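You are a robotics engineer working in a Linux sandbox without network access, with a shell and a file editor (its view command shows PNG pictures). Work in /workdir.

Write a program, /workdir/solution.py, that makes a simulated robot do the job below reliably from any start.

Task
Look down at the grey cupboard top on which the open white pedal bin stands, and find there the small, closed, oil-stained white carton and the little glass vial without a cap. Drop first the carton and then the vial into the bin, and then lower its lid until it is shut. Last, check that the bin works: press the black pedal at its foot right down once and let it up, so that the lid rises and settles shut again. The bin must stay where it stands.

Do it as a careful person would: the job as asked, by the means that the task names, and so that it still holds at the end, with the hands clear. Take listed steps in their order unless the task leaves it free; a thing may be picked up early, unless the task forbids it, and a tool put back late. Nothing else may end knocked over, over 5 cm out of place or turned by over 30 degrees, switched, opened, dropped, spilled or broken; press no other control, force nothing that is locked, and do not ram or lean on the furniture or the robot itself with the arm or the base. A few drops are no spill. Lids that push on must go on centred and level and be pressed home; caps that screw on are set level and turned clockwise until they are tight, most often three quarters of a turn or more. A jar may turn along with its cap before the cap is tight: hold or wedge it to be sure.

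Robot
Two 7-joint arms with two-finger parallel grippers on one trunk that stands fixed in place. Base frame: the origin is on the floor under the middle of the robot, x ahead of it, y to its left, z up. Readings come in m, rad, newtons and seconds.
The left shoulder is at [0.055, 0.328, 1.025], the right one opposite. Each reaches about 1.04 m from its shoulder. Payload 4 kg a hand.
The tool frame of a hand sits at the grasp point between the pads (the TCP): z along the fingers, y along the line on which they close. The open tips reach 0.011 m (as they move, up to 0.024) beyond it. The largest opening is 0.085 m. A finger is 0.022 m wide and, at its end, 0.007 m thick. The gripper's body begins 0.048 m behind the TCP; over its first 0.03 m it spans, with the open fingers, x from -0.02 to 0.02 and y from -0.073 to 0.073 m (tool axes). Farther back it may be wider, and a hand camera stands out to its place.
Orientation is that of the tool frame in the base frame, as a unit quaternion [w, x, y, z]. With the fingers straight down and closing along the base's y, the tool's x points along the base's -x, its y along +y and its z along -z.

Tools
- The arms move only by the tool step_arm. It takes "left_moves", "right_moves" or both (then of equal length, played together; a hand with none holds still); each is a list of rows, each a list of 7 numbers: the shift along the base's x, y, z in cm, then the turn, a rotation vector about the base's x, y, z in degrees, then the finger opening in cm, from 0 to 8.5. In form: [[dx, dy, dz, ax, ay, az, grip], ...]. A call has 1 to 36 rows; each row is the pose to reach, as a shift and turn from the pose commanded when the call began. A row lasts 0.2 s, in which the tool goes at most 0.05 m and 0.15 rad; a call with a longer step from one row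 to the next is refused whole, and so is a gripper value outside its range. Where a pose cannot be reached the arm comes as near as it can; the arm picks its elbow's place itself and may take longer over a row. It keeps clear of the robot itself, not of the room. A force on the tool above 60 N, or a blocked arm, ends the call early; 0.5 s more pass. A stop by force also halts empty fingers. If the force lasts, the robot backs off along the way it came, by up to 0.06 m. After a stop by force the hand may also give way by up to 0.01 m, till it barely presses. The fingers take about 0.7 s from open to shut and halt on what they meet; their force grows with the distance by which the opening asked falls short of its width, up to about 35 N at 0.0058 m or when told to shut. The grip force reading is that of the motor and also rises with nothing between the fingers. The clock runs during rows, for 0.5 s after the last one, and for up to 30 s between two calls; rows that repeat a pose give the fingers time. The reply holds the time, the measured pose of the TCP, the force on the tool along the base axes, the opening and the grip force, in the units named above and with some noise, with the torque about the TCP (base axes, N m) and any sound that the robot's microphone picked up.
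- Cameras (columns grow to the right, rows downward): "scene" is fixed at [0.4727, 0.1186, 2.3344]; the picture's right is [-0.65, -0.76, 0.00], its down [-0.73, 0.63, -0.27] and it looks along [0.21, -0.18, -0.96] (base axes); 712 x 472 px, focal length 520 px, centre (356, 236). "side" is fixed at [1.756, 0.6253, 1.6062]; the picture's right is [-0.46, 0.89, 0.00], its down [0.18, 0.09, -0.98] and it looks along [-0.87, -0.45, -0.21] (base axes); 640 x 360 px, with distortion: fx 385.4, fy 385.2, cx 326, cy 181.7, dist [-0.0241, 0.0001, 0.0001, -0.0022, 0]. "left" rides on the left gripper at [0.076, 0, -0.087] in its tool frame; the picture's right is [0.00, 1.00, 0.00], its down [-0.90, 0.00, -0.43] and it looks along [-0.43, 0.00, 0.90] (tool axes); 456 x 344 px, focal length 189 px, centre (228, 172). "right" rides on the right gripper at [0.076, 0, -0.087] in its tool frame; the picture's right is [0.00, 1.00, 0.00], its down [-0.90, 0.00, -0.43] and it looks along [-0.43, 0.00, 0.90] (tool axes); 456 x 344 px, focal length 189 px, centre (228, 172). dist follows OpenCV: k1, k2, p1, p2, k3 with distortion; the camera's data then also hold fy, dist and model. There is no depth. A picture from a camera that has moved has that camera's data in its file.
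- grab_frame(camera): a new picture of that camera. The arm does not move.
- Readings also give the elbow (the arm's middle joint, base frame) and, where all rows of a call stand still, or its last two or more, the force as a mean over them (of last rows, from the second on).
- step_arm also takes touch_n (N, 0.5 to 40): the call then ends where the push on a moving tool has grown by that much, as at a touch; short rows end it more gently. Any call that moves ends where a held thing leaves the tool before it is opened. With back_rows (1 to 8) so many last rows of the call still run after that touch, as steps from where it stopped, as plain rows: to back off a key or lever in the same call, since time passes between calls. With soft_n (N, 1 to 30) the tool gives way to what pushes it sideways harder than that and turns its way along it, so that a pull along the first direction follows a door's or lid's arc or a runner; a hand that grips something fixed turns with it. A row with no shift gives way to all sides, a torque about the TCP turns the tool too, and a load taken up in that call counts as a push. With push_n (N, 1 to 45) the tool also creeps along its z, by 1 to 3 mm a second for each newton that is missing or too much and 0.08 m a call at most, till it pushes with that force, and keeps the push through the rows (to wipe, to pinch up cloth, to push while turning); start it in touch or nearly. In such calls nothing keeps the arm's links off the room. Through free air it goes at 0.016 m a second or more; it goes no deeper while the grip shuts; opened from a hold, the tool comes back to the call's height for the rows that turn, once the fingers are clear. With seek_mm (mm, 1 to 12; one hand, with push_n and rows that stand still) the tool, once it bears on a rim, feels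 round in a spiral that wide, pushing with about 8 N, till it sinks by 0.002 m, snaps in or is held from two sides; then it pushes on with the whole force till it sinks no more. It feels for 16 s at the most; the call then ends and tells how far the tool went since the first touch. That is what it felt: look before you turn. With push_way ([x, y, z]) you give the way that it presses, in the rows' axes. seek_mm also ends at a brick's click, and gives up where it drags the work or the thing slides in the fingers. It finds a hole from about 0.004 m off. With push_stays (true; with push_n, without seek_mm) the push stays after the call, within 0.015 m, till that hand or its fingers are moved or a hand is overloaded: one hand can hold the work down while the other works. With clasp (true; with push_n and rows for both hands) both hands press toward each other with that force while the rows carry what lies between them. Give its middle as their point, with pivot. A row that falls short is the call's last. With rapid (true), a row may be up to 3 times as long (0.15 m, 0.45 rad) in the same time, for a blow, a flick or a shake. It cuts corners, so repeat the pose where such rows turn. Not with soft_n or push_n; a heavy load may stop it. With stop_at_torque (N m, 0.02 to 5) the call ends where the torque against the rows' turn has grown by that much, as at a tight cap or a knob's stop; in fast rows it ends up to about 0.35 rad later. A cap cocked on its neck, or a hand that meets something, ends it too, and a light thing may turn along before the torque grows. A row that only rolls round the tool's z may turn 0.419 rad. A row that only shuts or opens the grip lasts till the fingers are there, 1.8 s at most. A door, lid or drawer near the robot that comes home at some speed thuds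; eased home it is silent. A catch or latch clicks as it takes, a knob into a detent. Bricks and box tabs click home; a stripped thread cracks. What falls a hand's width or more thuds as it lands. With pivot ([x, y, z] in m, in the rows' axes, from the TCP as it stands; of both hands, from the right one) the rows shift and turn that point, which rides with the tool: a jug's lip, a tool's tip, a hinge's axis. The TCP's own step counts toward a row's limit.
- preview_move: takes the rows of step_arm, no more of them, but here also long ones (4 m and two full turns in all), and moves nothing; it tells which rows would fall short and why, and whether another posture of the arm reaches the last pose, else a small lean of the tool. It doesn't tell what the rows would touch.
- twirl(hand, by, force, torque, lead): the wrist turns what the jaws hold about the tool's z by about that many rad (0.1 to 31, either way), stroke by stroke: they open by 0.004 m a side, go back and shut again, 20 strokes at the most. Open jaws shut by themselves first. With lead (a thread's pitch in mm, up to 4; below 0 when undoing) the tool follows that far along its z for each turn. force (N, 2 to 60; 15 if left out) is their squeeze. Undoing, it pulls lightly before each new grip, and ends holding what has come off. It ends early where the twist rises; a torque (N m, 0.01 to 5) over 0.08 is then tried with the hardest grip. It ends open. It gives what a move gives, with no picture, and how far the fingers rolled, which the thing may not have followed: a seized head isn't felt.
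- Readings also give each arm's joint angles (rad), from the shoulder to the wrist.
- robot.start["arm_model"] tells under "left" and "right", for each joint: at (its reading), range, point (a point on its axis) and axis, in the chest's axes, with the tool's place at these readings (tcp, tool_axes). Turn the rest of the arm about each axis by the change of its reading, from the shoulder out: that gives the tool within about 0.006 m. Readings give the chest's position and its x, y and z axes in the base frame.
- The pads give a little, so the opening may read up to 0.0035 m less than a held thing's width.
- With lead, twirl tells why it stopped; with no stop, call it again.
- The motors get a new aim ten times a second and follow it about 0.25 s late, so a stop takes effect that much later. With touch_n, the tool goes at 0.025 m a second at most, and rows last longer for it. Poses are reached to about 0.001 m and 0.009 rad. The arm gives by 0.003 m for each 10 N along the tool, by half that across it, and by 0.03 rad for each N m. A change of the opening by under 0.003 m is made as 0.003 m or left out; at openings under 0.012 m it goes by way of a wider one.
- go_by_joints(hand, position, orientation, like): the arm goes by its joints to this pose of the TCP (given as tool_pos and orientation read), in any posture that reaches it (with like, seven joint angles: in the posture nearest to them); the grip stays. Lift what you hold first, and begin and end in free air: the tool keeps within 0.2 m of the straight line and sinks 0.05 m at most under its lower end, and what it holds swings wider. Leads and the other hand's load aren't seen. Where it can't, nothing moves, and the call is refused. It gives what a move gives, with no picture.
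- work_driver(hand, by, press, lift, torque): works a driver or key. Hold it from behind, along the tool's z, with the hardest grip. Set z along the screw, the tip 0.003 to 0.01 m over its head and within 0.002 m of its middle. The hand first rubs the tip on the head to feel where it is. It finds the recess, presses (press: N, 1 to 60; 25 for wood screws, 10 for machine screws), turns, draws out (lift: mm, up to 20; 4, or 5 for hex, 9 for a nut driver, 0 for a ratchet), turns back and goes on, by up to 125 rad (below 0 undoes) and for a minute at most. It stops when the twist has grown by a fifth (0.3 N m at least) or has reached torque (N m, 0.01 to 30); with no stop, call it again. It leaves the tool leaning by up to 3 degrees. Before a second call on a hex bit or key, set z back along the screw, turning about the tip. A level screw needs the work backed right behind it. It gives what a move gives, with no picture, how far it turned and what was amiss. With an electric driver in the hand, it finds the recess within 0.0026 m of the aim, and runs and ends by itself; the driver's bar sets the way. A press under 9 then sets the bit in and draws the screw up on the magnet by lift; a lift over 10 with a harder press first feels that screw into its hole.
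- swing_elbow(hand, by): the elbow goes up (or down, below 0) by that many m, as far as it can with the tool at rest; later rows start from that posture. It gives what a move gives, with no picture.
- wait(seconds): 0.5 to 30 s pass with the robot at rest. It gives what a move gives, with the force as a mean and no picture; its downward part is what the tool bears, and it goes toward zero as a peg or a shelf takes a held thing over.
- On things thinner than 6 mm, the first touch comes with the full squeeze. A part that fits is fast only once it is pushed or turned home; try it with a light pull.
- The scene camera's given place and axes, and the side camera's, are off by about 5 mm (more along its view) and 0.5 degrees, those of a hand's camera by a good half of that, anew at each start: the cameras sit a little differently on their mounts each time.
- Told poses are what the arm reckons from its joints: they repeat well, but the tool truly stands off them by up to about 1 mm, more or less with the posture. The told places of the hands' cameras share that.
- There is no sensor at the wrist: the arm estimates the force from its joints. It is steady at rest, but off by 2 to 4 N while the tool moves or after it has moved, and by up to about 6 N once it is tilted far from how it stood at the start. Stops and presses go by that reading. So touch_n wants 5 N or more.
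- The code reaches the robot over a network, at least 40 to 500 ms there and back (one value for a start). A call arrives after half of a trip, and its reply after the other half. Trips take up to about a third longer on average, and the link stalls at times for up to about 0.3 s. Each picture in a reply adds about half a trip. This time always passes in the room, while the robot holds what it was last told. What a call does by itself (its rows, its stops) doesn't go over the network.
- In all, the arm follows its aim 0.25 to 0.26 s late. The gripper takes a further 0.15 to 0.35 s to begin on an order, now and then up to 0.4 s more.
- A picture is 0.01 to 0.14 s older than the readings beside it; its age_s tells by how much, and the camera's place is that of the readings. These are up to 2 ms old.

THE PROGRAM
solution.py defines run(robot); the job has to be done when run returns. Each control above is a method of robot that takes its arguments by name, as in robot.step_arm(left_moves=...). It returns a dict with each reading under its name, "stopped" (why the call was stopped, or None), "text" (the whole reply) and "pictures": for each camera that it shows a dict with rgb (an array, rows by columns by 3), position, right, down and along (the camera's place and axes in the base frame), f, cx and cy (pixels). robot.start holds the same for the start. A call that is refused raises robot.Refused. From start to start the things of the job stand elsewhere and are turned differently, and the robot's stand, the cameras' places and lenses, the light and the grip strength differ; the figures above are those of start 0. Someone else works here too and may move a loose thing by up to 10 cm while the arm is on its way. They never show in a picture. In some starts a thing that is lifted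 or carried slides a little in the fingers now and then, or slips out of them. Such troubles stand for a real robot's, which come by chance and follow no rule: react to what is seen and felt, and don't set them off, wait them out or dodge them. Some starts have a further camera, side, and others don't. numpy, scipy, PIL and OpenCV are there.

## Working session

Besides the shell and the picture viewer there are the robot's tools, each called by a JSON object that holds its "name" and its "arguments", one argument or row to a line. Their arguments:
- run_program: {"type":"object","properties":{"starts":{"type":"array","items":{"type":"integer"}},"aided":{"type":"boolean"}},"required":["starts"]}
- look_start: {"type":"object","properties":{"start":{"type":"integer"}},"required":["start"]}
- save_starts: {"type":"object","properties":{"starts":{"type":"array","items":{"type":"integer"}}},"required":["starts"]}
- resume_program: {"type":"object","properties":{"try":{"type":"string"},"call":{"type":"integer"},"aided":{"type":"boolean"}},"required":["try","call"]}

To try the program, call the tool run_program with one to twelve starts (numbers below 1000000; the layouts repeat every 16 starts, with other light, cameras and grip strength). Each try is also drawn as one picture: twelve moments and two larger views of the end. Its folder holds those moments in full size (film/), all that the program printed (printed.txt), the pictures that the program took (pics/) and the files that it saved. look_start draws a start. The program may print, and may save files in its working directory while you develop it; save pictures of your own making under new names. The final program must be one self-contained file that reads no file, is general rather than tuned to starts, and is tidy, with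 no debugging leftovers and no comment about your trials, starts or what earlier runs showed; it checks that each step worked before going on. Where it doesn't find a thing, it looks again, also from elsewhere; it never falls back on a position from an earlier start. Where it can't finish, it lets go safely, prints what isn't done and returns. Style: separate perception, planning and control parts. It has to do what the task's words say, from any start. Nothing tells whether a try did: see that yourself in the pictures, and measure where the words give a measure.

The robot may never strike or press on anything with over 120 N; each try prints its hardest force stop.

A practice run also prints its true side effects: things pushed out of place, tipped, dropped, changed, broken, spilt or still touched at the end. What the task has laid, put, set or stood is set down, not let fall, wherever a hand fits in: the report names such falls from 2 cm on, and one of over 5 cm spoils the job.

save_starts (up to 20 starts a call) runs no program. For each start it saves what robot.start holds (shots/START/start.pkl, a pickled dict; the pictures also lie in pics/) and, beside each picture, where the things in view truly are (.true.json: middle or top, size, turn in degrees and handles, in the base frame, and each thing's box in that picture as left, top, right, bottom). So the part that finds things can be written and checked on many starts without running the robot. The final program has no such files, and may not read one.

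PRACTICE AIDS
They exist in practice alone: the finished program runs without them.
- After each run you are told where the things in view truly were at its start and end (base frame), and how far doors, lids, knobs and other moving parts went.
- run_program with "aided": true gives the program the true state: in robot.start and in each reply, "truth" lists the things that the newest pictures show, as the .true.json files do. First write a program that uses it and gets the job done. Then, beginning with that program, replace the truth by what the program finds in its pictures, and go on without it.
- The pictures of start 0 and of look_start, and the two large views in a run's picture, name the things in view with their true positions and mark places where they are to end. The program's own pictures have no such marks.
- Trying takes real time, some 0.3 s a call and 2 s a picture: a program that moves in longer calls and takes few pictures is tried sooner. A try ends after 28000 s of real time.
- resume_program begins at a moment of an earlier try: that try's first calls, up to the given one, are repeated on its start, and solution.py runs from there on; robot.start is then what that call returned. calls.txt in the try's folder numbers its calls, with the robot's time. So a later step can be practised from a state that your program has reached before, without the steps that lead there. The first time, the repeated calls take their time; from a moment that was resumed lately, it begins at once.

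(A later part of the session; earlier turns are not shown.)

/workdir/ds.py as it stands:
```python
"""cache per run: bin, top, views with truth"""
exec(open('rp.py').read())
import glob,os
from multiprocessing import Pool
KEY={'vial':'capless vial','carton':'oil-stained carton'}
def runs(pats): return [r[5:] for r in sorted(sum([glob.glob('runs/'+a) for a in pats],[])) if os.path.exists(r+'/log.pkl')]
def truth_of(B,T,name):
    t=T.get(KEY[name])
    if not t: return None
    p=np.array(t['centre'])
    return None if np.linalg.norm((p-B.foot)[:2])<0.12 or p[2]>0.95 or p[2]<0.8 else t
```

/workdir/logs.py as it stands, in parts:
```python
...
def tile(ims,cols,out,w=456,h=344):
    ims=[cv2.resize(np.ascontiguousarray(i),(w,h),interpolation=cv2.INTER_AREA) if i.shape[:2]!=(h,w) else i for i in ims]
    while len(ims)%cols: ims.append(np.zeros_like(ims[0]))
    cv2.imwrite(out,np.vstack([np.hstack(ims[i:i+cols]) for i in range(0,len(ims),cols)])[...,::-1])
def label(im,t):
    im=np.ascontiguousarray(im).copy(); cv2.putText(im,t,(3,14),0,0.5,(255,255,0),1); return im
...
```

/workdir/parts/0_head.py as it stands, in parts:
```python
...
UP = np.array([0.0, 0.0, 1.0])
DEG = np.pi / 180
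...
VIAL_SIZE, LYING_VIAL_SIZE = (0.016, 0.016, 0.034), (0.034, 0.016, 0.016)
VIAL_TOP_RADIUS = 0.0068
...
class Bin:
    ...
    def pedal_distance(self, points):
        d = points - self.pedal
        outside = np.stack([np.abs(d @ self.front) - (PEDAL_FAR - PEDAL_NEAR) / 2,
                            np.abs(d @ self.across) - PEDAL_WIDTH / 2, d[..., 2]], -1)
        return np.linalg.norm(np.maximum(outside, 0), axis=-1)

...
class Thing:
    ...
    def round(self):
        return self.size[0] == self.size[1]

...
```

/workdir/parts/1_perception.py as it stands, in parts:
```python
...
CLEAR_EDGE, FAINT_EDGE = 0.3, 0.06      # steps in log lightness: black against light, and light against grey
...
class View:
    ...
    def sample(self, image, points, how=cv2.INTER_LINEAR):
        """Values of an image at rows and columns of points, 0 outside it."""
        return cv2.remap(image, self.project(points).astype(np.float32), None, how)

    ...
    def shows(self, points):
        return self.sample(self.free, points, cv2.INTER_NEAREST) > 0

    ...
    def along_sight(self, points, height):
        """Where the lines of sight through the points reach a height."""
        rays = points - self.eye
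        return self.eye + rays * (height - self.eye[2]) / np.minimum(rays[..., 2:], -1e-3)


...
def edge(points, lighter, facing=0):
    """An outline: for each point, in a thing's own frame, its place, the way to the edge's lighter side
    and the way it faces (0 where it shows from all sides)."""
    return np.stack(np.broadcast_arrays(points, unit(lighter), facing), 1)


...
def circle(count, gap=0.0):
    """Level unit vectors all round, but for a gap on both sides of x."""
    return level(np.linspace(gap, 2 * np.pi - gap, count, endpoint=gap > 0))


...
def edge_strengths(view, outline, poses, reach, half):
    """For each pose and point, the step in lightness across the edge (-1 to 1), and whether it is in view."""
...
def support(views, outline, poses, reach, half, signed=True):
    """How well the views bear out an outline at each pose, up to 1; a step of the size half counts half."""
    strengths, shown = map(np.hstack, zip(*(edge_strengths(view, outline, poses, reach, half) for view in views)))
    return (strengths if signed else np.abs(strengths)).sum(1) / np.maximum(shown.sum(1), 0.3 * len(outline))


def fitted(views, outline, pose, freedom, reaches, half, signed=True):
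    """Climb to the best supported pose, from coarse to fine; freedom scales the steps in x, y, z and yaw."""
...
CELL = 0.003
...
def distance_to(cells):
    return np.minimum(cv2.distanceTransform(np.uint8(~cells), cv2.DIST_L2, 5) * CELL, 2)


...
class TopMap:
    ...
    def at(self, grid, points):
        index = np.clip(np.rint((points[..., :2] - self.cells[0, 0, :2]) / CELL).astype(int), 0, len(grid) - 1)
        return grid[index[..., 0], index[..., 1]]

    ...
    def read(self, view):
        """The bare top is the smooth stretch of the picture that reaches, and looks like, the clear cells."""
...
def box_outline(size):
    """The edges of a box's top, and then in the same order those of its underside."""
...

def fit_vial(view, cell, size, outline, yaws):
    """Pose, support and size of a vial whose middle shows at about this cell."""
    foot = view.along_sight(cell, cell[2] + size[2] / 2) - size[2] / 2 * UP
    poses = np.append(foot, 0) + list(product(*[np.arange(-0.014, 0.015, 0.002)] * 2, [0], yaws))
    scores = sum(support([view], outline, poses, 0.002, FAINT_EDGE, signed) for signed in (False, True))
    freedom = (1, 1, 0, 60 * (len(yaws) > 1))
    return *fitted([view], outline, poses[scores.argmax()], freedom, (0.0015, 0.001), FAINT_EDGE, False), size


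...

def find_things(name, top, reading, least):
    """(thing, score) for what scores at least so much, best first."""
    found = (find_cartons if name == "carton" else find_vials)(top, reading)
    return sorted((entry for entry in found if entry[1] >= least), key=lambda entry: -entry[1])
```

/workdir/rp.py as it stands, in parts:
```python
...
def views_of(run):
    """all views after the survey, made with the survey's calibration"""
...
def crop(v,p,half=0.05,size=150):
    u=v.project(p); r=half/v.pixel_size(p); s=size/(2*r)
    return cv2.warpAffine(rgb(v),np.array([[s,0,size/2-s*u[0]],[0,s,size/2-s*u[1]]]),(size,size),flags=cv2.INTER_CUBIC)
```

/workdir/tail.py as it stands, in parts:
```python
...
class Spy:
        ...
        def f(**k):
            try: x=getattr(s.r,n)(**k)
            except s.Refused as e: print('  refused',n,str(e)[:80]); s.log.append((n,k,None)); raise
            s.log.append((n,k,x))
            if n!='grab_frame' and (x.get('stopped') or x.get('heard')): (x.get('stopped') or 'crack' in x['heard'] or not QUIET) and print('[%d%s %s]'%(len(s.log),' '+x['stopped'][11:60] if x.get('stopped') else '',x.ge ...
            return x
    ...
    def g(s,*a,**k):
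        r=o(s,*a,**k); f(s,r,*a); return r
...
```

View /workdir/v/a.png

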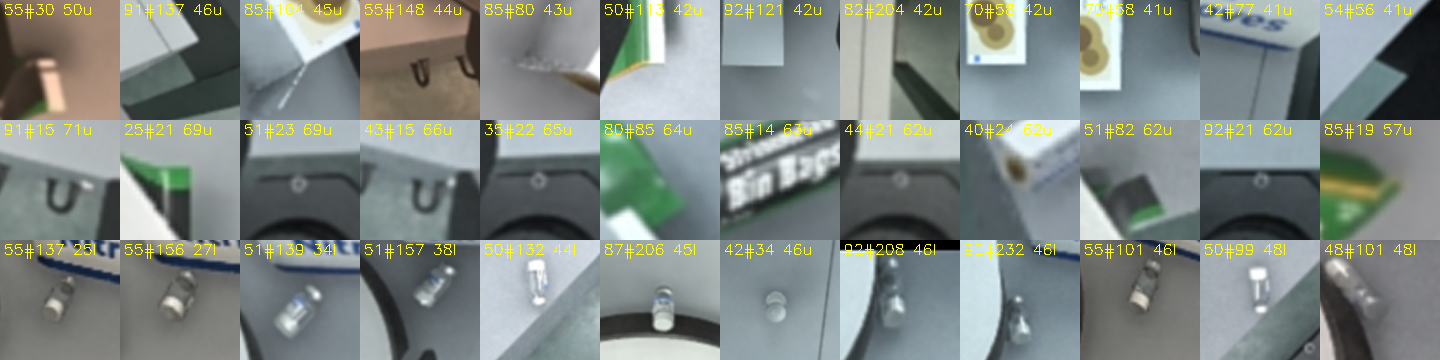

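```bash
cd /workdir && python3 - <<'E'
p='/workdir/parts/1_perception.py'; s=open(p).read()
a=s.index('def fit_vial'); b=s.index('def find_things')
s=s[:a]+'''def fit_vial(view, cell, size, outline, yaws, signed):
    """Pose and support of a vial whose middle shows at about this cell."""
    foot = view.along_sight(cell, cell[2] + size[2] / 2) - size[2] / 2 * UP
    step = 0.003 if signed else 0.002
    poses = np.append(foot, 0) + list(product(*[np.arange(-0.015, 0.016, step)] * 2, [0], yaws))
    scores = sum(support([view], outline, poses, step, FAINT_EDGE, how) for how in {signed, True})
    return fitted([view], outline, poses[scores.argmax()], (1, 1, 0, 60 * signed), (0.0015, 0.001), FAINT_EDGE, signed)


def vial_at(top, view, cell, busy):
    """The vial that best explains a spot, and its score.

    A lying one shows as two light blocks, its powder and its lip; an upright one as a light disc over its foot.
    """
    def quiet_rays(pose, size):
        middle = view.along_sight(pose[:3] + size[2] / 2 * UP, cell[2])
        rays = middle + np.linspace(0.022, 0.046, 4)[:, None, None] * circle(32)
        return np.maximum(1 - top.at(busy, rays).min(0) / top.at(busy, cell), 0)

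    ends = [np.split(box_outline((length, width, 0.009)), 2)[0] + np.diag([along, 0, 0])
            for along, length, width in ((-0.0125, 0.008, 0.014), (0.015, 0.004, 0.011))]
    pose, _ = fit_vial(view, cell, LYING_VIAL_SIZE, np.vstack(ends), np.arange(0, 360, 15) * DEG, True)
    shines = [support([view], end, pose[None], 0.002, FAINT_EDGE)[0] for end in ends]
    if min(shines) > 0.55:
        score = np.mean(shines) * quiet_rays(pose, LYING_VIAL_SIZE).mean()
        return Thing("vial", pose[:3], pose[3], LYING_VIAL_SIZE), score
    ring = circle(20)
    crown = edge(VIAL_TOP_RADIUS * ring + VIAL_SIZE[2] * UP, -ring)
    foot = edge(VIAL_SIZE[0] / 2 * ring, -ring, ring)[::2]
    pose, edges = fit_vial(view, cell, VIAL_SIZE, np.vstack([crown, foot]), [0], False)
    shine = edge_strengths(view, crown, pose[None], 0.002, FAINT_EDGE)[0][0]
    all_round = (ndimage.uniform_filter1d(shine, 5, mode="wrap").min() + shine.mean()) / 2
    return Thing("vial", pose[:3], 0.0, VIAL_SIZE), max(edges * quiet_rays(pose, VIAL_SIZE).min(), all_round)


def find_vials(top, reading):
    """What may be the vial, each with a score of up to 1: small spots on the grey with edges in all directions."""
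    view, found = reading.view, []
    if not reading.bare.any():
        return []
    down, right = np.gradient(view.grey)
    damping, on_top = (np.hypot(down, right) + 0.03) ** 2, distance_to(~reading.seen) > 0.004
    a, b, c = (cv2.GaussianBlur(view.sample(part / damping, top.cells) * on_top, (0, 0), 0.007 / CELL)
               for part in (down * down, down * right, right * right))
    spotted = (a + c) / 2 - np.hypot((a - c) / 2, b)
    peaks = (spotted == ndimage.maximum_filter(spotted, 11)) & (spotted > 2 * np.median(spotted[reading.bare]) + 0.008)
    pedal = top.bin.pedal_distance(view.along_sight(top.cells, top.bin.pedal[2])) < 0.005
    past_clutter = np.min([top.at(top.to_clutter, view.along_sight(top.cells, top.bin.foot[2] + height))
                           for height in (0, 0.035, 0.07)], 0) > 0.006
    alone = (distance_to(pedal | ~view.shows(top.cells)) > 0.015) & (past_clutter | (distance_to(reading.covered) > 0.02))
    grey = (np.abs(reading.lightness + 0.1) < 0.45) & (np.abs(reading.tint).max(-1) < 0.07)
    grey = np.where(on_top & (top.beyond < 0), grey, 0.75)
    for cell in top.cells[peaks & on_top & alone & (top.beyond < 0.01)]:
        among_grey = top.at(grey, cell + 0.03 * circle(20)).mean()
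        if among_grey > 0.6:
            vial, score = vial_at(top, view, cell, a + c)
            found.append((vial, among_grey * score * (top.at(top.beyond, vial.foot) < 0)))
    return found


'''+s[b:]
open(p,'w').write(s)
E
cat > t22.py <<'E'
exec(open('ds.py').read())
import time
name=sys.argv[1]
def one(r):
    B,top,V,sv=views_of(r); out=[]; seen=[]
    for i,c,v,T,now in sv[-8:]+V:
        if c=='side' or (c=='scene' and i<sv[-2][0]): continue
        t=truth_of(B,T,name); p=np.array(t['centre']) if t else np.zeros(3)
        if any(np.linalg.norm(v.eye-e)<0.01 and np.linalg.norm(p-q)<0.01 for e,q in seen): continue
        seen.append((v.eye,p)); rd=top.read(v); t0=time.time(); F=find_things(name,top,rd,0.05); dt=time.time()-t0
        vis=t is not None and top.at(rd.seen,v.along_sight(p,B.foot[2]))
        h=0.05 if name=='vial' else 0.13
        out.append(dict(tag=r[9:]+'#%d'%i,t=t,vis=vis,dist=np.linalg.norm(p-v.eye),dt=dt,im=crop(v,p,h,120) if vis else None,F=[(g,s,np.linalg.norm((g.foot-p)[:2]),np.linalg.norm(g.foot-v.eye),crop(v,g.middle,h,120)) for g,s in F]))
    return out
with Pool(2) as P: W=sum(P.map(one,runs(sys.argv[2:]),1),[])
print('time',np.percentile([w['dt'] for w in W],[50,90,100]).round(1))
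R=0.03 if name=='vial' else 0.02; far=0.04 if name=='vial' else 0.11; sheet=[]
for w in W:
    w['b']=next((f for f in w['F'] if f[2]<R),None); w['ly']=bool(w['t']) and 45<w['t'].get('tilt',0)<135
for kind,sel in (('near',lambda d:d<0.42),('far',lambda d:0.42<=d<0.8),('scene',lambda d:d>=0.8)):
    fp=sorted([(f[1],w['tag'],f[4]) for w in W for f in w['F'] if f[2]>far and sel(f[3])],key=lambda x:-x[0]); o=''
    if kind!='scene': sheet+=[label(x[2],'%s %d'%(x[1],x[0]*100)) for x in fp[:12]]
    for ly in (False,True):
        w=[x for x in W if x['vis'] and sel(x['dist']) and x['ly']==ly]; g=[x['b'] for x in w if x['b']]
        if g: o+=' | %s %d/%d %s wrong %d e%s'%('UL'[ly],len(g),len(w),np.percentile([f[1] for f in g],[0,10,25,50]).round(2),sum((f[0].size==VIAL_SIZE)==ly for f in g) if name=='vial' else 0,(1000*np.percentile([f[2] for f in g],[50,90,100])).round(0))
    print(kind,'FP',np.array([x[0] for x in fp])[[0,1,2,5,10]].round(2),o)
T=sorted([w for w in W if w['vis'] and w['dist']<0.42],key=lambda w:w['b'][1] if w['b'] else 0)
tile(sheet+[label(w['im'],'%s %d'%(w['tag'],100*(w['b'][1] if w['b'] else 0))) for w in T[:24]],12,'v/a.png',120,120)
E
OMP_NUM_THREADS=1 OPENBLAS_NUM_THREADS=1 timeout 570 python3 t22.py vial '015_*' '016_*' '022_*' '014_*' 2>&1 | tail -5
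```

```text
time [0.6 1.1 2.6]
near FP [0.46 0.46 0.45 0.43 0.4 ]  | U 110/115 [0.44 0.66 0.73 0.76] wrong 0 e[1. 3. 7.] | L 65/69 [0.42 0.56 0.64 0.72] wrong 0 e[2. 4. 5.]
far FP [0.61 0.6  0.58 0.49 0.47]  | U 70/76 [0.37 0.58 0.62 0.7 ] wrong 3 e[ 3.  7. 27.]
scene FP [0.62 0.53 0.53 0.5  0.45]  | U 25/26 [0.44 0.61 0.68 0.76] wrong 2 e[ 4. 13. 18.] | L 8/10 [0.08 0.39 0.59 0.69] wrong 1 e[ 8. 14. 22.]
```

View /workdir/v/a.png

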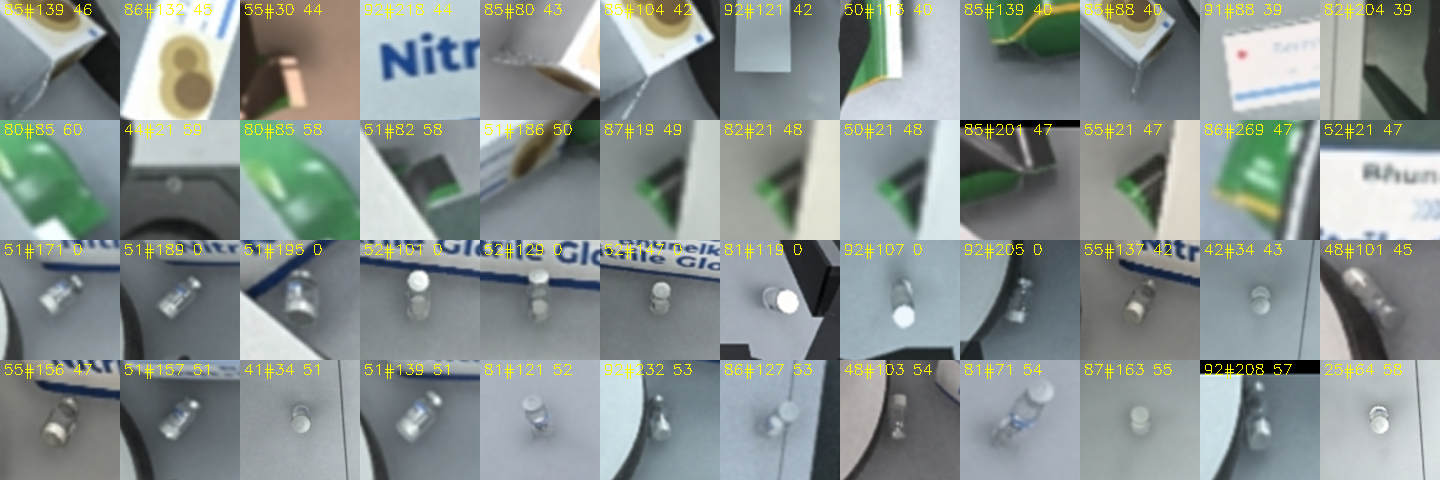

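```bash
cd /workdir && cat build.sh && wc -l parts/* && cat parts/0_head.py parts/1_perception.py
```

```text
#!/bin/sh
cd /workdir; cat parts/0_head.py parts/1_perception.py parts/2_planning.py parts/3_control.py parts/4_job.py > solution.py
for f in "$@"; do cat $f >> solution.py; done
python3 -m py_compile solution.py && wc -l solution.py
  181 parts/0_head.py
  464 parts/1_perception.py
  420 parts/2_planning.py
  132 parts/3_control.py
  296 parts/4_job.py
  184 parts/old1a.txt
  179 parts/old1b.txt
 1856 total
"""Drop a carton and a vial into a pedal bin, lower its lid and try its pedal.

Parts: geometry, perception (pictures to places), planning (places to paths),
control (paths to robot calls) and the job itself. Metres and radians throughout.
"""
from contextlib import suppress
from dataclasses import dataclass, replace
from itertools import product

import cv2
import numpy as np
from scipy import ndimage
from scipy.spatial.transform import Rotation

HANDS = ("left", "right")
UP = np.array([0.0, 0.0, 1.0])
DEG = np.pi / 180

# Sizes of the things of the job.
CUPBOARD_SIZE = (0.955, 0.555, 0.86)        # the height is measured again together with the bin
BIN_RADIUS = 0.125
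BIN_INNER_RADIUS = 0.11
BIN_HEIGHT = 0.345
HINGE_HEIGHT = 0.349
LID_OPEN = 94 * DEG
LID_DOME = 0.03
TAB_LENGTH, TAB_WIDTH = 0.024, 0.08
PEDAL_NEAR, PEDAL_FAR, PEDAL_WIDTH = 0.128, 0.176, 0.09
PEDAL_HEIGHT, PEDAL_TRAVEL = 0.044, 0.028
CARTON_SIZE, UPENDED_CARTON_SIZE = (0.118, 0.038, 0.041), (0.041, 0.038, 0.118)
VIAL_SIZE, LYING_VIAL_SIZE = (0.016, 0.016, 0.034), (0.034, 0.016, 0.016)
VIAL_TOP_RADIUS = 0.0068

# Sizes of the robot.
FINGER_WIDTH, FINGER_THICKNESS = 0.022, 0.007
FULL_OPENING = 0.085
CAMERA_IN_TOOL = np.array([0.076, 0.0, -0.087])
HEAD = np.array([-0.03, 0.0, 1.56])


class Trouble(Exception):
    """A step could not be done."""


# ---------------------------------------------------------------- geometry

def unit(v):
    v = np.asarray(v, float)
    return v / np.linalg.norm(v, axis=-1, keepdims=True)


def level(azimuth):
    """Horizontal unit vector(s) at this azimuth."""
    return np.stack([np.cos(azimuth), np.sin(azimuth), np.zeros_like(azimuth, float)], -1)


def azimuth_of(v):
    return np.arctan2(v[..., 1], v[..., 0])


def wrapped(angle, period=2 * np.pi):
    return (angle + period / 2) % period - period / 2


def turned(rotvec):
    return Rotation.from_rotvec(rotvec).as_matrix()


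def turn_between(a, b):
    """Rotation vector(s), in base axes, from orientation a to b."""
    return Rotation.from_matrix(b @ np.swapaxes(a, -1, -2)).as_rotvec()


def tool_frame(pointing, closing):
    """Tool orientation with its z along pointing and its y as near to closing as can be."""
    z = unit(pointing)
    x = unit(np.cross(closing, z))
    return np.column_stack([x, np.cross(z, x), z])


def leaning(azimuth, tilt, flip):
    """Tool tilted from straight down toward an azimuth, closing level; flip is 1 or -1."""
    pointing = np.sin(tilt) * level(azimuth) - np.cos(tilt) * UP
    return tool_frame(pointing, flip * level(azimuth + np.pi / 2))


@dataclass(frozen=True)
class Bin:
    foot: np.ndarray        # middle of its underside, on the cupboard top
    heading: float          # azimuth from there toward the pedal
    lid: float = LID_OPEN

    @property
    def pose(self):
        return np.append(self.foot, self.heading)

    @property
    def front(self):
        return level(self.heading)

    @property
    def across(self):
        return level(self.heading + np.pi / 2)

    @property
    def mouth(self):
        return self.foot + BIN_HEIGHT * UP

    @property
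    def pedal(self):
        return self.foot + (PEDAL_NEAR + PEDAL_FAR) / 2 * self.front + PEDAL_HEIGHT * UP

    def lid_frame(self, angle=None):
        """Middle of the lid's underside, the way from there to its tab, and its normal."""
        angle = self.lid if angle is None else angle
        outward = np.cos(angle) * self.front + np.sin(angle) * UP
        normal = np.cos(angle) * UP - np.sin(angle) * self.front
        hinge = self.foot - BIN_RADIUS * self.front + HINGE_HEIGHT * UP
        return hinge + BIN_RADIUS * outward, outward, normal

    def wall_distance(self, points):
        d = points - self.mouth
        radial = np.hypot(d[..., 0], d[..., 1])
        beside = np.maximum(radial - BIN_RADIUS, BIN_INNER_RADIUS - radial)
        return np.hypot(np.maximum(beside, 0), np.maximum(d[..., 2], 0))

    def lid_distance(self, points):
        middle, outward, normal = self.lid_frame()
        d = points - middle
        along, side, above = d @ outward, d @ self.across, d @ normal
        radial = np.hypot(along, side)
        thickness = LID_DOME * (1 - 0.5 * np.minimum(radial / BIN_RADIUS, 1) ** 2)
        disc = np.hypot(np.maximum(radial - BIN_RADIUS, 0),
                        np.maximum(np.maximum(above - thickness, -above), 0))
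        tab = np.hypot(np.maximum(np.abs(along - BIN_RADIUS) - TAB_LENGTH, 0),
                       np.hypot(np.maximum(np.abs(side) - TAB_WIDTH / 2, 0), above))
        return np.minimum(disc, tab)

    def pedal_distance(self, points):
        d = points - self.pedal
        outside = np.stack([np.abs(d @ self.front) - (PEDAL_FAR - PEDAL_NEAR) / 2,
                            np.abs(d @ self.across) - PEDAL_WIDTH / 2, d[..., 2]], -1)
        return np.linalg.norm(np.maximum(outside, 0), axis=-1)

    def hides(self, eye, points):
        """Whether the bin or its lid stands between the eye and each of the points."""
        ray = points - eye
        flat, offset = ray[..., :2], self.foot[:2] - eye[:2]
        square = np.maximum((flat ** 2).sum(-1), 1e-12)
        nearest = flat @ offset / square
        half = np.sqrt(np.maximum(nearest ** 2 - (offset @ offset - (BIN_RADIUS + 0.005) ** 2) / square, 0))
        leaves = np.minimum(nearest + half, 1)
        body = (half > 0) & (nearest - half < 1) & (leaves > 0) \
            & (eye[2] + leaves * ray[..., 2] < self.mouth[2] + 0.005)
        middle, _, normal = self.lid_frame()
        shares = (middle - eye) @ normal / (ray @ normal + 1e-9), ray @ (middle - eye) / (ray ** 2).sum(-1)
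        return body | (self.lid_distance(eye + np.clip(shares, 0, 1)[..., None] * ray) < 0.018).any(0)


@dataclass(frozen=True)
class Thing:
    name: str
    foot: np.ndarray        # middle of where it rests
    yaw: float              # azimuth of its length
    size: tuple             # length, width and height as it rests

    @property
    def middle(self):
        return self.foot + self.size[2] / 2 * UP

    @property
    def round(self):
        return self.size[0] == self.size[1]

    def distance(self, points):
        """Horizontal distance of points from its footprint."""
        d = points - self.foot
        along = np.abs(d @ level(self.yaw)) - self.size[0] / 2
        side = np.abs(d @ level(self.yaw + np.pi / 2)) - self.size[1] / 2
        return np.hypot(np.maximum(along, 0), np.maximum(side, 0))



# ---------------------------------------------------------------- perception: pictures and outlines

# What the open gripper covers of its own camera's picture: one half, in focal lengths from the centre.
GRIPPER_IN_PICTURE = np.array([(0, 0.61), (0.24, 0.61), (0.41, 0.7), (0.41, 0.62), (0.32, 0.4), (0.32, 0.11),
                               (0.58, 0.11), (0.7, 0.33), (0.86, 0.41), (1, 0.38), (1.6, 0.72), (1.6, 1.5), (0, 1.5)])
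CLEAR_EDGE, FAINT_EDGE = 0.3, 0.06      # steps in log lightness: black against light, and light against grey


@dataclass(frozen=True)
class View:
    """A picture with its camera."""
    colour: np.ndarray      # logarithms of red, green and blue
    grey: np.ndarray        # their mean
    free: np.ndarray        # 1 where the robot does not cover the picture
    eye: np.ndarray
    axes: np.ndarray        # rows: right, down, along
    lens: np.ndarray        # fx, fy, cx, cy

    def project(self, points):
        """Pixels of the points, far outside the picture for those behind the camera."""
        local = (points - self.eye) @ self.axes.T
        return self.lens[2:] + self.lens[:2] * local[..., :2] / np.maximum(local[..., 2:], 1e-3)

    def sample(self, image, points, how=cv2.INTER_LINEAR):
        """Values of an image at rows and columns of points, 0 outside it."""
        return cv2.remap(image, self.project(points).astype(np.float32), None, how)

    def shifted(self, offset):
        return replace(self, eye=self.eye + offset)

    def shows(self, points):
        return self.sample(self.free, points, cv2.INTER_NEAREST) > 0

    def pixel_size(self, point):
        return np.linalg.norm(point - self.eye) / self.lens[0]

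    def along_sight(self, points, height):
        """Where the lines of sight through the points reach a height."""
        rays = points - self.eye
        return self.eye + rays * (height - self.eye[2]) / np.minimum(rays[..., 2:], -1e-3)


def make_view(picture, arms, on_hand, offset):
    """arms holds balls (centres and radii) that may cover the picture; offset corrects the camera's place."""
    rgb = np.ascontiguousarray(picture["rgb"], np.uint8)
    fx, fy, cx, cy = lens = np.array([picture["f"], picture.get("fy", picture["f"]), picture["cx"], picture["cy"]])
    free = np.zeros(rgb.shape[:2], np.uint8)
    free[3:-3, 3:-3] = 1
    if picture.get("dist") is not None:
        matrix = np.array([[fx, 0, cx], [0, fy, cy], [0, 0, 1]])
        rgb, free = (cv2.undistort(image, matrix, np.array(picture["dist"], float)) for image in (rgb, free))
    colour = np.log(cv2.GaussianBlur(rgb.astype(np.float32), (0, 0), 0.6) + 25)
    view = View(colour, colour.mean(2), free, np.array(picture["position"]) + offset,
                np.array([picture["right"], picture["down"], picture["along"]]), lens)
    for centres, radii in arms:
        depths = (centres - view.eye) @ view.axes[2]
        for centre, radius, depth, pixel in zip(centres, radii, depths, view.project(centres)):
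            if depth > 2 * radius:
                size = fx * (radius + 0.008) * np.linalg.norm(centre - view.eye) / depth ** 2
                cv2.circle(free, np.rint(pixel).astype(int).tolist(), int(size), 0, -1)
    if on_hand:
        for side in (1, -1):
            cv2.fillPoly(free, [np.rint(lens[2:] + lens[:2] * GRIPPER_IN_PICTURE * (side, 1)).astype(np.int32)], 0)
    return view


def edge(points, lighter, facing=0):
    """An outline: for each point, in a thing's own frame, its place, the way to the edge's lighter side
    and the way it faces (0 where it shows from all sides)."""
    return np.stack(np.broadcast_arrays(points, unit(lighter), facing), 1)


def straight_edge(start, end, count, lighter, facing=0):
    return edge(np.linspace(start, end, count + 2)[1:-1], lighter, facing)


def circle(count, gap=0.0):
    """Level unit vectors all round, but for a gap on both sides of x."""
    return level(np.linspace(gap, 2 * np.pi - gap, count, endpoint=gap > 0))


def oriented(outline, poses):
    """An outline turned by the yaw of each of the poses (x, y, z, yaw)."""
    return np.moveaxis(np.tensordot(outline, turned(poses[:, 3:] * UP), (-1, -1)), -2, 0)


def edge_strengths(view, outline, poses, reach, half):
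    """For each pose and point, the step in lightness across the edge (-1 to 1), and whether it is in view."""
    points, ways, facing = np.moveaxis(oriented(outline, poses), 2, 0)
    points = points + poses[:, None, :3]
    ways = ways * max(reach, view.pixel_size(points[0].mean(0)))
    shown = view.shows(points + ways) & view.shows(points - ways) & (((view.eye - points) * facing).sum(-1) >= 0)
    steps = (view.sample(view.grey, points + ways) - view.sample(view.grey, points - ways)) * shown
    return steps / (np.abs(steps) + half), shown


def support(views, outline, poses, reach, half, signed=True):
    """How well the views bear out an outline at each pose, up to 1; a step of the size half counts half."""
    strengths, shown = map(np.hstack, zip(*(edge_strengths(view, outline, poses, reach, half) for view in views)))
    return (strengths if signed else np.abs(strengths)).sum(1) / np.maximum(shown.sum(1), 0.3 * len(outline))


def fitted(views, outline, pose, freedom, reaches, half, signed=True):
    """Climb to the best supported pose, from coarse to fine; freedom scales the steps in x, y, z and yaw."""
    moves = 0.6 * np.array(list(product(*[(0, -step, step) if step else (0,) for step in freedom])))
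    for reach in reaches:
        for _ in range(6):
            scores = support(views, outline, pose + reach * moves, reach, half, signed)
            pose = pose + reach * moves[scores.argmax()]
            if scores.argmax() == 0:
                break
    return pose, scores.max()


def hand_camera_offset(sights):
    """How far a hand's camera sits off its told place, in the tool frame.

    It is read from where the open fingertips show in the (view, tool pose) pairs.
    """
    side, inner, outer, tip = FINGER_WIDTH / 2, FULL_OPENING / 2, FULL_OPENING / 2 + FINGER_THICKNESS, 0.0095
    finger = np.vstack([straight_edge((side, inner, tip), (side, outer, tip), 5, (1, 0, 1)),
                        straight_edge((side, inner, tip), (-side, inner, tip), 8, (0, -1, 1)),
                        straight_edge((-side, inner, tip), (-side, inner, tip - 0.034), 10, (-1, -1, 0)),
                        straight_edge((side, outer, tip), (side, outer, tip - 0.012), 5, (1, 1, 0))])
    views = [replace(view, eye=(view.eye - at) @ rot, axes=view.axes @ rot, free=np.ones_like(view.free))
             for view, (at, rot) in sights]
    pose, _ = fitted(views, np.vstack([finger, finger * (1, -1, 1)]), np.zeros(4), (1, 1, 1, 0),
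                     (0.004, 0.002, 0.001, 0.0004), CLEAR_EDGE)
    return -pose[:3]


# ---------------------------------------------------------------- perception: the bin

def body_outline(is_open):
    """The black bands at the bin's foot and rim, and the edge of its black inside."""
    ring = circle(48)
    wall = (BIN_RADIUS - 0.002) * ring
    bands = [edge(wall + 0.022 * UP, UP - ring, ring), edge(wall + (BIN_HEIGHT - 0.007) * UP, ring - UP, ring)]
    return np.vstack(bands + [edge(wall - 0.0055 * ring + BIN_HEIGHT * UP, ring, UP)] * is_open)


def pedal_outline():
    side, root, height, facing = PEDAL_WIDTH / 2, PEDAL_NEAR + 0.015, PEDAL_HEIGHT - 0.003, (1, 0, 0.1)
    return np.vstack([
        straight_edge((PEDAL_NEAR, -side, PEDAL_HEIGHT), (PEDAL_NEAR, side, PEDAL_HEIGHT), 6, (-1, 0, 1), facing),
        straight_edge((PEDAL_FAR, -side, height), (PEDAL_FAR, side, height), 8, (1, 0, 0), facing),
        straight_edge((root, side, height), (PEDAL_FAR, side, height), 6, (0, 1, 0), facing),
        straight_edge((root, -side, height), (PEDAL_FAR, -side, height), 6, (0, -1, 0), facing)])


def lid_outline(angle):
    """The white lid's rim, its two faces as they show from the side, and its dark tab."""
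    middle, outward, normal = Bin(np.zeros(3), 0.0).lid_frame(angle)
    rim, inner = circle(30, 25 * DEG), BIN_RADIUS / 2 * circle(10)
    near, far, side = BIN_RADIUS, BIN_RADIUS + TAB_LENGTH, TAB_WIDTH / 2
< truncated lines 352-398 >
...< 0.013
    return scores.max() > max(1.5 * scores[here].max(), 0.2)


def lid_angle(views, bin_):
    """0 where white covers the black mouth, else the raised lid's angle; None where the mouth is out of view."""
    ring = circle(24)
    mouth = bin_.mouth + np.linspace(0.2, 0.8, 5)[:, None, None] * BIN_RADIUS * ring
    round_foot = bin_.foot + (BIN_RADIUS + np.linspace(0.03, 0.09, 5))[:, None, None] * ring
    black = []
    for view in views:
        beside = view.shows(round_foot) & ~bin_.hides(view.eye, round_foot)
        if beside.any() and unit(view.eye - bin_.mouth)[2] > 0.5:
            grey_top = np.median(view.sample(view.grey, round_foot)[beside])
            black += list(view.sample(view.grey, mouth)[view.shows(mouth)] < grey_top - 0.35)
    if len(black) < 40:
        return None
    if np.mean(black) < 0.1:
        return 0.0
    angles = np.arange(40, 96, 2) * DEG
    return max(angles, key=lambda angle: support(views, lid_outline(angle), bin_.pose[None], 0.006, CLEAR_EDGE)[0])


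def lies_in_bin(view, bin_, name):
    """Whether a light patch of the thing's size shows on the bin's black floor, beside the pedal's lever."""
    step = 0.002
    along, side = np.meshgrid(*[np.arange(-0.13, 0.13, step)] * 2)
    cells = bin_.foot + 0.04 * UP + along[..., None] * bin_.front + side[..., None] * bin_.across
    floor = view.shows(cells) & (np.hypot(along, side) < 0.103) & ((along < 0.04) | (np.abs(side) > 0.02))
    disc = cv2.getStructuringElement(cv2.MORPH_ELLIPSE, (31, 31))
    light = cv2.morphologyEx(view.sample(view.grey, cells), cv2.MORPH_TOPHAT, disc) > 0.25
    areas = np.bincount(ndimage.label(floor & light)[0].ravel())[1:] * step ** 2
    least, most = (0.0015, 0.012) if name == "carton" else (0.0002, 0.0012)
    return bool(((areas > least) & (areas < most)).any())


# ---------------------------------------------------------------- perception: the cupboard top

CELL = 0.003


def opened(cells, radius):
    """The cells without the parts that are too narrow to hold a disc of this radius."""
    size = 2 * round(radius / CELL) + 1
    disc = cv2.getStructuringElement(cv2.MORPH_ELLIPSE, (size, size))
    return cv2.morphologyEx(np.uint8(cells), cv2.MORPH_OPEN, disc) > 0


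def distance_to(cells):
    return np.minimum(cv2.distanceTransform(np.uint8(~cells), cv2.DIST_L2, 5) * CELL, 2)


@dataclass(frozen=True)
class Reading:
    """What one view tells of each cell of the cupboard top."""
    view: View
    seen: np.ndarray
    bare: np.ndarray
    covered: np.ndarray     # by something well larger than the vial
    lightness: np.ndarray   # against that of the bare top
    tint: np.ndarray        # red, green and blue, likewise


class TopMap:
    """The cupboard top as a grid of cells round the bin: how far it goes, and where it is clear."""

    def __init__(self, bin_, views):
        """Grow the bare top from the bin's foot through the views."""
        steps = np.arange(-0.78, 0.78, CELL)
        self.bin = bin_
        self.cells = bin_.foot + np.stack(np.meshgrid(steps, steps, [0], indexing="ij"), -1)[:, :, 0]
        radial = np.linalg.norm(self.cells - bin_.foot, axis=-1)
        self.round_bin = radial < BIN_RADIUS + 0.07
        self.at_bin = (radial < BIN_RADIUS + 0.02) | (bin_.pedal_distance(self.cells + PEDAL_HEIGHT * UP) < 0.025)
        self.clear, self.beyond = np.zeros_like(self.at_bin), np.zeros_like(radial)
        votes = np.zeros_like(radial)
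        for view in views:
            reading = self.read(view)
            votes += reading.bare - 0.3 * (reading.seen & ~reading.bare)
            self.clear |= reading.bare
        self.cupboard = self.fit_cupboard(votes)
        within = self.cupboard.distance(self.cells) == 0
        self.clear &= within
        if self.clear.sum() * CELL ** 2 < 0.05:
            raise Trouble("the cupboard top was not made out")
        self.beyond = distance_to(within) - distance_to(~within)
        self.to_clutter = self.measure_clutter()

    def fit_cupboard(self, votes):
        """The cupboard, placed and turned so that its top takes in the most votes."""
        fits, size = [], np.rint(np.divide(CUPBOARD_SIZE[:2], 2 * CELL)).astype(int)
        for yaw in np.arange(0, 180, 1.5) * DEG:
            cells = self.bin.foot + (self.cells[::2, ::2] - self.bin.foot) @ turned(yaw * UP).T
            sums = ndimage.uniform_filter(self.at(votes, cells), size, mode="constant")
            fits.append((sums.max(), Thing("cupboard", cells.reshape(-1, 3)[sums.argmax()], yaw, CUPBOARD_SIZE)))
        return max(fits, key=lambda fit: fit[0])[1]

    def measure_clutter(self):
        return distance_to(opened(~self.clear & ~self.at_bin & (self.beyond < -0.025), 0.011))

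    def at(self, grid, points):
        index = np.clip(np.rint((points[..., :2] - self.cells[0, 0, :2]) / CELL).astype(int), 0, len(grid) - 1)
        return grid[index[..., 0], index[..., 1]]

    def spots(self):
        """Places to look at that together cover the top."""
        shares = np.array(list(product((-0.125, 0.125, -0.375, 0.375), (-0.25, 0.25), [0])))
        spots = self.cupboard.foot + shares * CUPBOARD_SIZE @ turned(self.cupboard.yaw * UP).T
        return [spot for spot in spots if not self.at(self.at_bin, spot)]

    def read(self, view):
        """The bare top is the smooth stretch of the picture that reaches, and looks like, the clear cells."""
        smooth = cv2.GaussianBlur(view.colour, (0, 0), 1.1)
        slope = np.sqrt(sum(np.square(part) for part in np.gradient(smooth, axis=(0, 1))).mean(2))
        flat = cv2.morphologyEx(np.uint8((slope < 0.012) & (view.free > 0)), cv2.MORPH_OPEN, np.ones((3, 3)))
        patches = cv2.dilate(np.float32(cv2.connectedComponents(flat, connectivity=4)[1]), np.ones((5, 5)))
        rays = view.eye - self.cells
        steep = rays[..., 2] > 0.5 * np.hypot(rays[..., 0], rays[..., 1])
        seen = view.shows(self.cells) & steep & (self.beyond < 0.05)
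        seen[seen] = ~self.bin.hides(view.eye, self.cells[seen])
        patches = view.sample(patches, self.cells, cv2.INTER_NEAREST).astype(int) * seen
        colours = view.sample(smooth, self.cells)
        usable = (patches > 0) & ~self.at_bin
        known = usable & (distance_to(~self.clear) > 0.015 if self.clear.any() else self.round_bin)
        if known.sum() < 100:
            return Reading(view, *np.zeros((4, *seen.shape), bool), np.zeros_like(colours))
        colours -= np.percentile(colours[known], 65, axis=0)
        lightness = colours.mean(-1)
        tint = colours - lightness[..., None]
        alike = (patches > 0) & (np.abs(tint).max(-1) < 0.07) & (np.abs(lightness) < 0.5)
        seeds = (known | usable & self.round_bin) & alike & (np.abs(lightness) < 0.12)
        areas = np.bincount(patches.ravel()) * CELL ** 2
        bare = ((np.bincount(patches[seeds], minlength=len(areas)) > 30) & (areas > 0.008))[patches] & alike
        covered = opened(seen & ~bare & (self.beyond < -0.03), 0.012 + 2.5 * view.pixel_size(self.cells[known][0]))
        return Reading(view, seen, bare, covered, lightness, tint)

    def renew(self, reading, thing):
        """Take over what a close view shows round a thing that is to be picked up."""
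        itself = [thing.distance(reading.view.along_sight(self.cells, thing.foot[2] + share * thing.size[2])) < 0.022
                  for share in (0, 0.5, 1)]
        blocked = reading.covered & (thing.distance(self.cells) < 0.15)
        self.clear = (self.clear | reading.bare) & ~blocked | np.any(itself, 0)
        self.to_clutter = self.measure_clutter()


# ---------------------------------------------------------------- perception: the carton and the vial

def box_outline(size):
    """The edges of a box's top, and then in the same order those of its underside."""
    length, width, height = size
    corners = np.array([(1, 1, 0), (-1, 1, 0), (-1, -1, 0), (1, -1, 0), (1, 1, 0)]) * (length / 2, width / 2, 0)
    underside = np.vstack([straight_edge(a, b, 4 + int(np.linalg.norm(b - a) / 0.02), -(a + b), a + b)
                           for a, b in zip(corners, corners[1:])])
    return np.vstack([edge(underside[:, 0] + height * UP, underside[:, 1]), underside])


def carton_looks(top, reading, size, poses):
    """For each pose, how far the box's top is white or stained, times how far what lies round it is grey."""
    view, feet, height = reading.view, poses[:, None, :3], top.bin.foot[2]
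    upper, lower = np.split(oriented(box_outline(size), poses), 2, axis=1)
    facing = ((view.eye - feet) * lower[:, :, 2]).sum(-1, keepdims=True) > 0
    margin = 0.01 + 4 * view.pixel_size(poses[0, :3])
    outer = view.along_sight(feet + np.where(facing, lower[:, :, 0], upper[:, :, 0]) - margin * upper[:, :, 1], height)
    inner = view.along_sight(feet + upper[:, :, 0] * (0.65, 0.65, 1), height)
    around = np.maximum(np.median(top.at(reading.lightness, outer), 1, keepdims=True), -0.18)
    red, green, _ = tint = np.moveaxis(top.at(reading.tint, inner), -1, 0)
    white = (top.at(reading.lightness, inner) > around + 0.03) & (np.abs(tint).max(0) < 0.1) & (green < 0.05)
    right_colour = top.at(reading.seen & ~reading.bare, inner) & (white | (red > np.maximum(0.08, 1.5 * green)))
    neutral = reading.seen & (top.beyond < -0.02) & (np.abs(reading.tint).max(-1) < 0.07)
    room = np.select([reading.bare | neutral & (reading.lightness < 0.03), neutral], [1, -1], 0.6)
    return right_colour.mean(1) * np.maximum(top.at(room, outer).mean(1), 0)


def find_cartons(top, reading):
    """What may be the carton, lying or on end, each with a score of up to 1."""
    view, found = reading.view, []
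    pale = (distance_to(reading.bare | ~reading.seen | top.at_bin) > 0.008) & (reading.lightness > -0.15)
    middles = top.cells[::3, ::3][pale[::3, ::3]]
    if not len(middles):
        return []
    for size, odds in ((CARTON_SIZE, 1), (UPENDED_CARTON_SIZE, 0.75)):
        outline = box_outline(size)
        places = view.along_sight(middles, top.bin.foot[2] + size[2]) - size[2] * UP
        poses = np.array([(*place, yaw) for place in places for yaw in np.arange(0, 180, 12) * DEG])
        scores = carton_looks(top, reading, size, poses) * (top.at(top.beyond, poses) < 0.01)
        best = np.argsort(-scores)[:800]
        poses, scores = poses[best], scores[best] * support([view], outline, poses[best], 0.006, FAINT_EDGE, False)
        for _ in range(3):
            pose = poses[scores.argmax()]
            scores[np.linalg.norm(poses[:, :3] - pose[:3], axis=1) < 0.06] = 0
            pose, edges = fitted([view], outline, pose, (1, 1, 0, 2 / size[0]), (0.006, 0.003, 0.0015), FAINT_EDGE, False)
            lighter = support([view], np.split(outline, 2)[0], pose[None], 0.0015, FAINT_EDGE)[0]
            looks = carton_looks(top, reading, size, pose[None])[0]
            found.append((Thing("carton", pose[:3], pose[3], size), odds * (0.7 * edges + 0.3 * lighter) * looks))
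    return found


def fit_vial(view, cell, size, outline, yaws, signed):
    """Pose and support of a vial whose middle shows at about this cell."""
    foot = view.along_sight(cell, cell[2] + size[2] / 2) - size[2] / 2 * UP
    step = 0.003 if signed else 0.002
    poses = np.append(foot, 0) + list(product(*[np.arange(-0.015, 0.016, step)] * 2, [0], yaws))
    scores = sum(support([view], outline, poses, step, FAINT_EDGE, how) for how in {signed, True})
    return fitted([view], outline, poses[scores.argmax()], (1, 1, 0, 60 * signed), (0.0015, 0.001), FAINT_EDGE, signed)


def vial_at(top, view, cell, busy):
    """The vial that best explains a spot, and its score.

    A lying one shows as two light blocks, its powder and its lip; an upright one as a light disc over its foot.
    """
    def quiet_rays(pose, size):
        middle = view.along_sight(pose[:3] + size[2] / 2 * UP, cell[2])
        rays = middle + np.linspace(0.022, 0.046, 4)[:, None, None] * circle(32)
        return np.maximum(1 - top.at(busy, rays).min(0) / top.at(busy, cell), 0)

    ends = [np.split(box_outline((length, width, 0.009)), 2)[0] + np.diag([along, 0, 0])
            for along, length, width in ((-0.0125, 0.008, 0.014), (0.015, 0.004, 0.011))]
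    pose, _ = fit_vial(view, cell, LYING_VIAL_SIZE, np.vstack(ends), np.arange(0, 360, 15) * DEG, True)
    shines = [support([view], end, pose[None], 0.002, FAINT_EDGE)[0] for end in ends]
    if min(shines) > 0.55:
        score = np.mean(shines) * quiet_rays(pose, LYING_VIAL_SIZE).mean()
        return Thing("vial", pose[:3], pose[3], LYING_VIAL_SIZE), score
    ring = circle(20)
    crown = edge(VIAL_TOP_RADIUS * ring + VIAL_SIZE[2] * UP, -ring)
    foot = edge(VIAL_SIZE[0] / 2 * ring, -ring, ring)[::2]
    pose, edges = fit_vial(view, cell, VIAL_SIZE, np.vstack([crown, foot]), [0], False)
    shine = edge_strengths(view, crown, pose[None], 0.002, FAINT_EDGE)[0][0]
    all_round = (ndimage.uniform_filter1d(shine, 5, mode="wrap").min() + shine.mean()) / 2
    return Thing("vial", pose[:3], 0.0, VIAL_SIZE), max(edges * quiet_rays(pose, VIAL_SIZE).min(), all_round)


def find_vials(top, reading):
    """What may be the vial, each with a score of up to 1: small spots on the grey with edges in all directions."""
    view, found = reading.view, []
    if not reading.bare.any():
        return []
    down, right = np.gradient(view.grey)
    damping, on_top = (np.hypot(down, right) + 0.03) ** 2, distance_to(~reading.seen) > 0.004
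    a, b, c = (cv2.GaussianBlur(view.sample(part / damping, top.cells) * on_top, (0, 0), 0.007 / CELL)
               for part in (down * down, down * right, right * right))
    spotted = (a + c) / 2 - np.hypot((a - c) / 2, b)
    peaks = (spotted == ndimage.maximum_filter(spotted, 11)) & (spotted > 2 * np.median(spotted[reading.bare]) + 0.008)
    pedal = top.bin.pedal_distance(view.along_sight(top.cells, top.bin.pedal[2])) < 0.005
    past_clutter = np.min([top.at(top.to_clutter, view.along_sight(top.cells, top.bin.foot[2] + height))
                           for height in (0, 0.035, 0.07)], 0) > 0.006
    alone = (distance_to(pedal | ~view.shows(top.cells)) > 0.015) & (past_clutter | (distance_to(reading.covered) > 0.02))
    grey = (np.abs(reading.lightness + 0.1) < 0.45) & (np.abs(reading.tint).max(-1) < 0.07)
    grey = np.where(on_top & (top.beyond < 0), grey, 0.75)
    for cell in top.cells[peaks & on_top & alone & (top.beyond < 0.01)]:
        among_grey = top.at(grey, cell + 0.03 * circle(20)).mean()
        if among_grey > 0.6:
            vial, score = vial_at(top, view, cell, a + c)
            found.append((vial, among_grey * score * (top.at(top.beyond, vial.foot) < 0)))
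    return found


def find_things(name, top, reading, least):
    """(thing, score) for what scores at least so much, best first."""
    found = (find_cartons if name == "carton" else find_vials)(top, reading)
    return sorted((entry for entry in found if entry[1] >= least), key=lambda entry: -entry[1])
```

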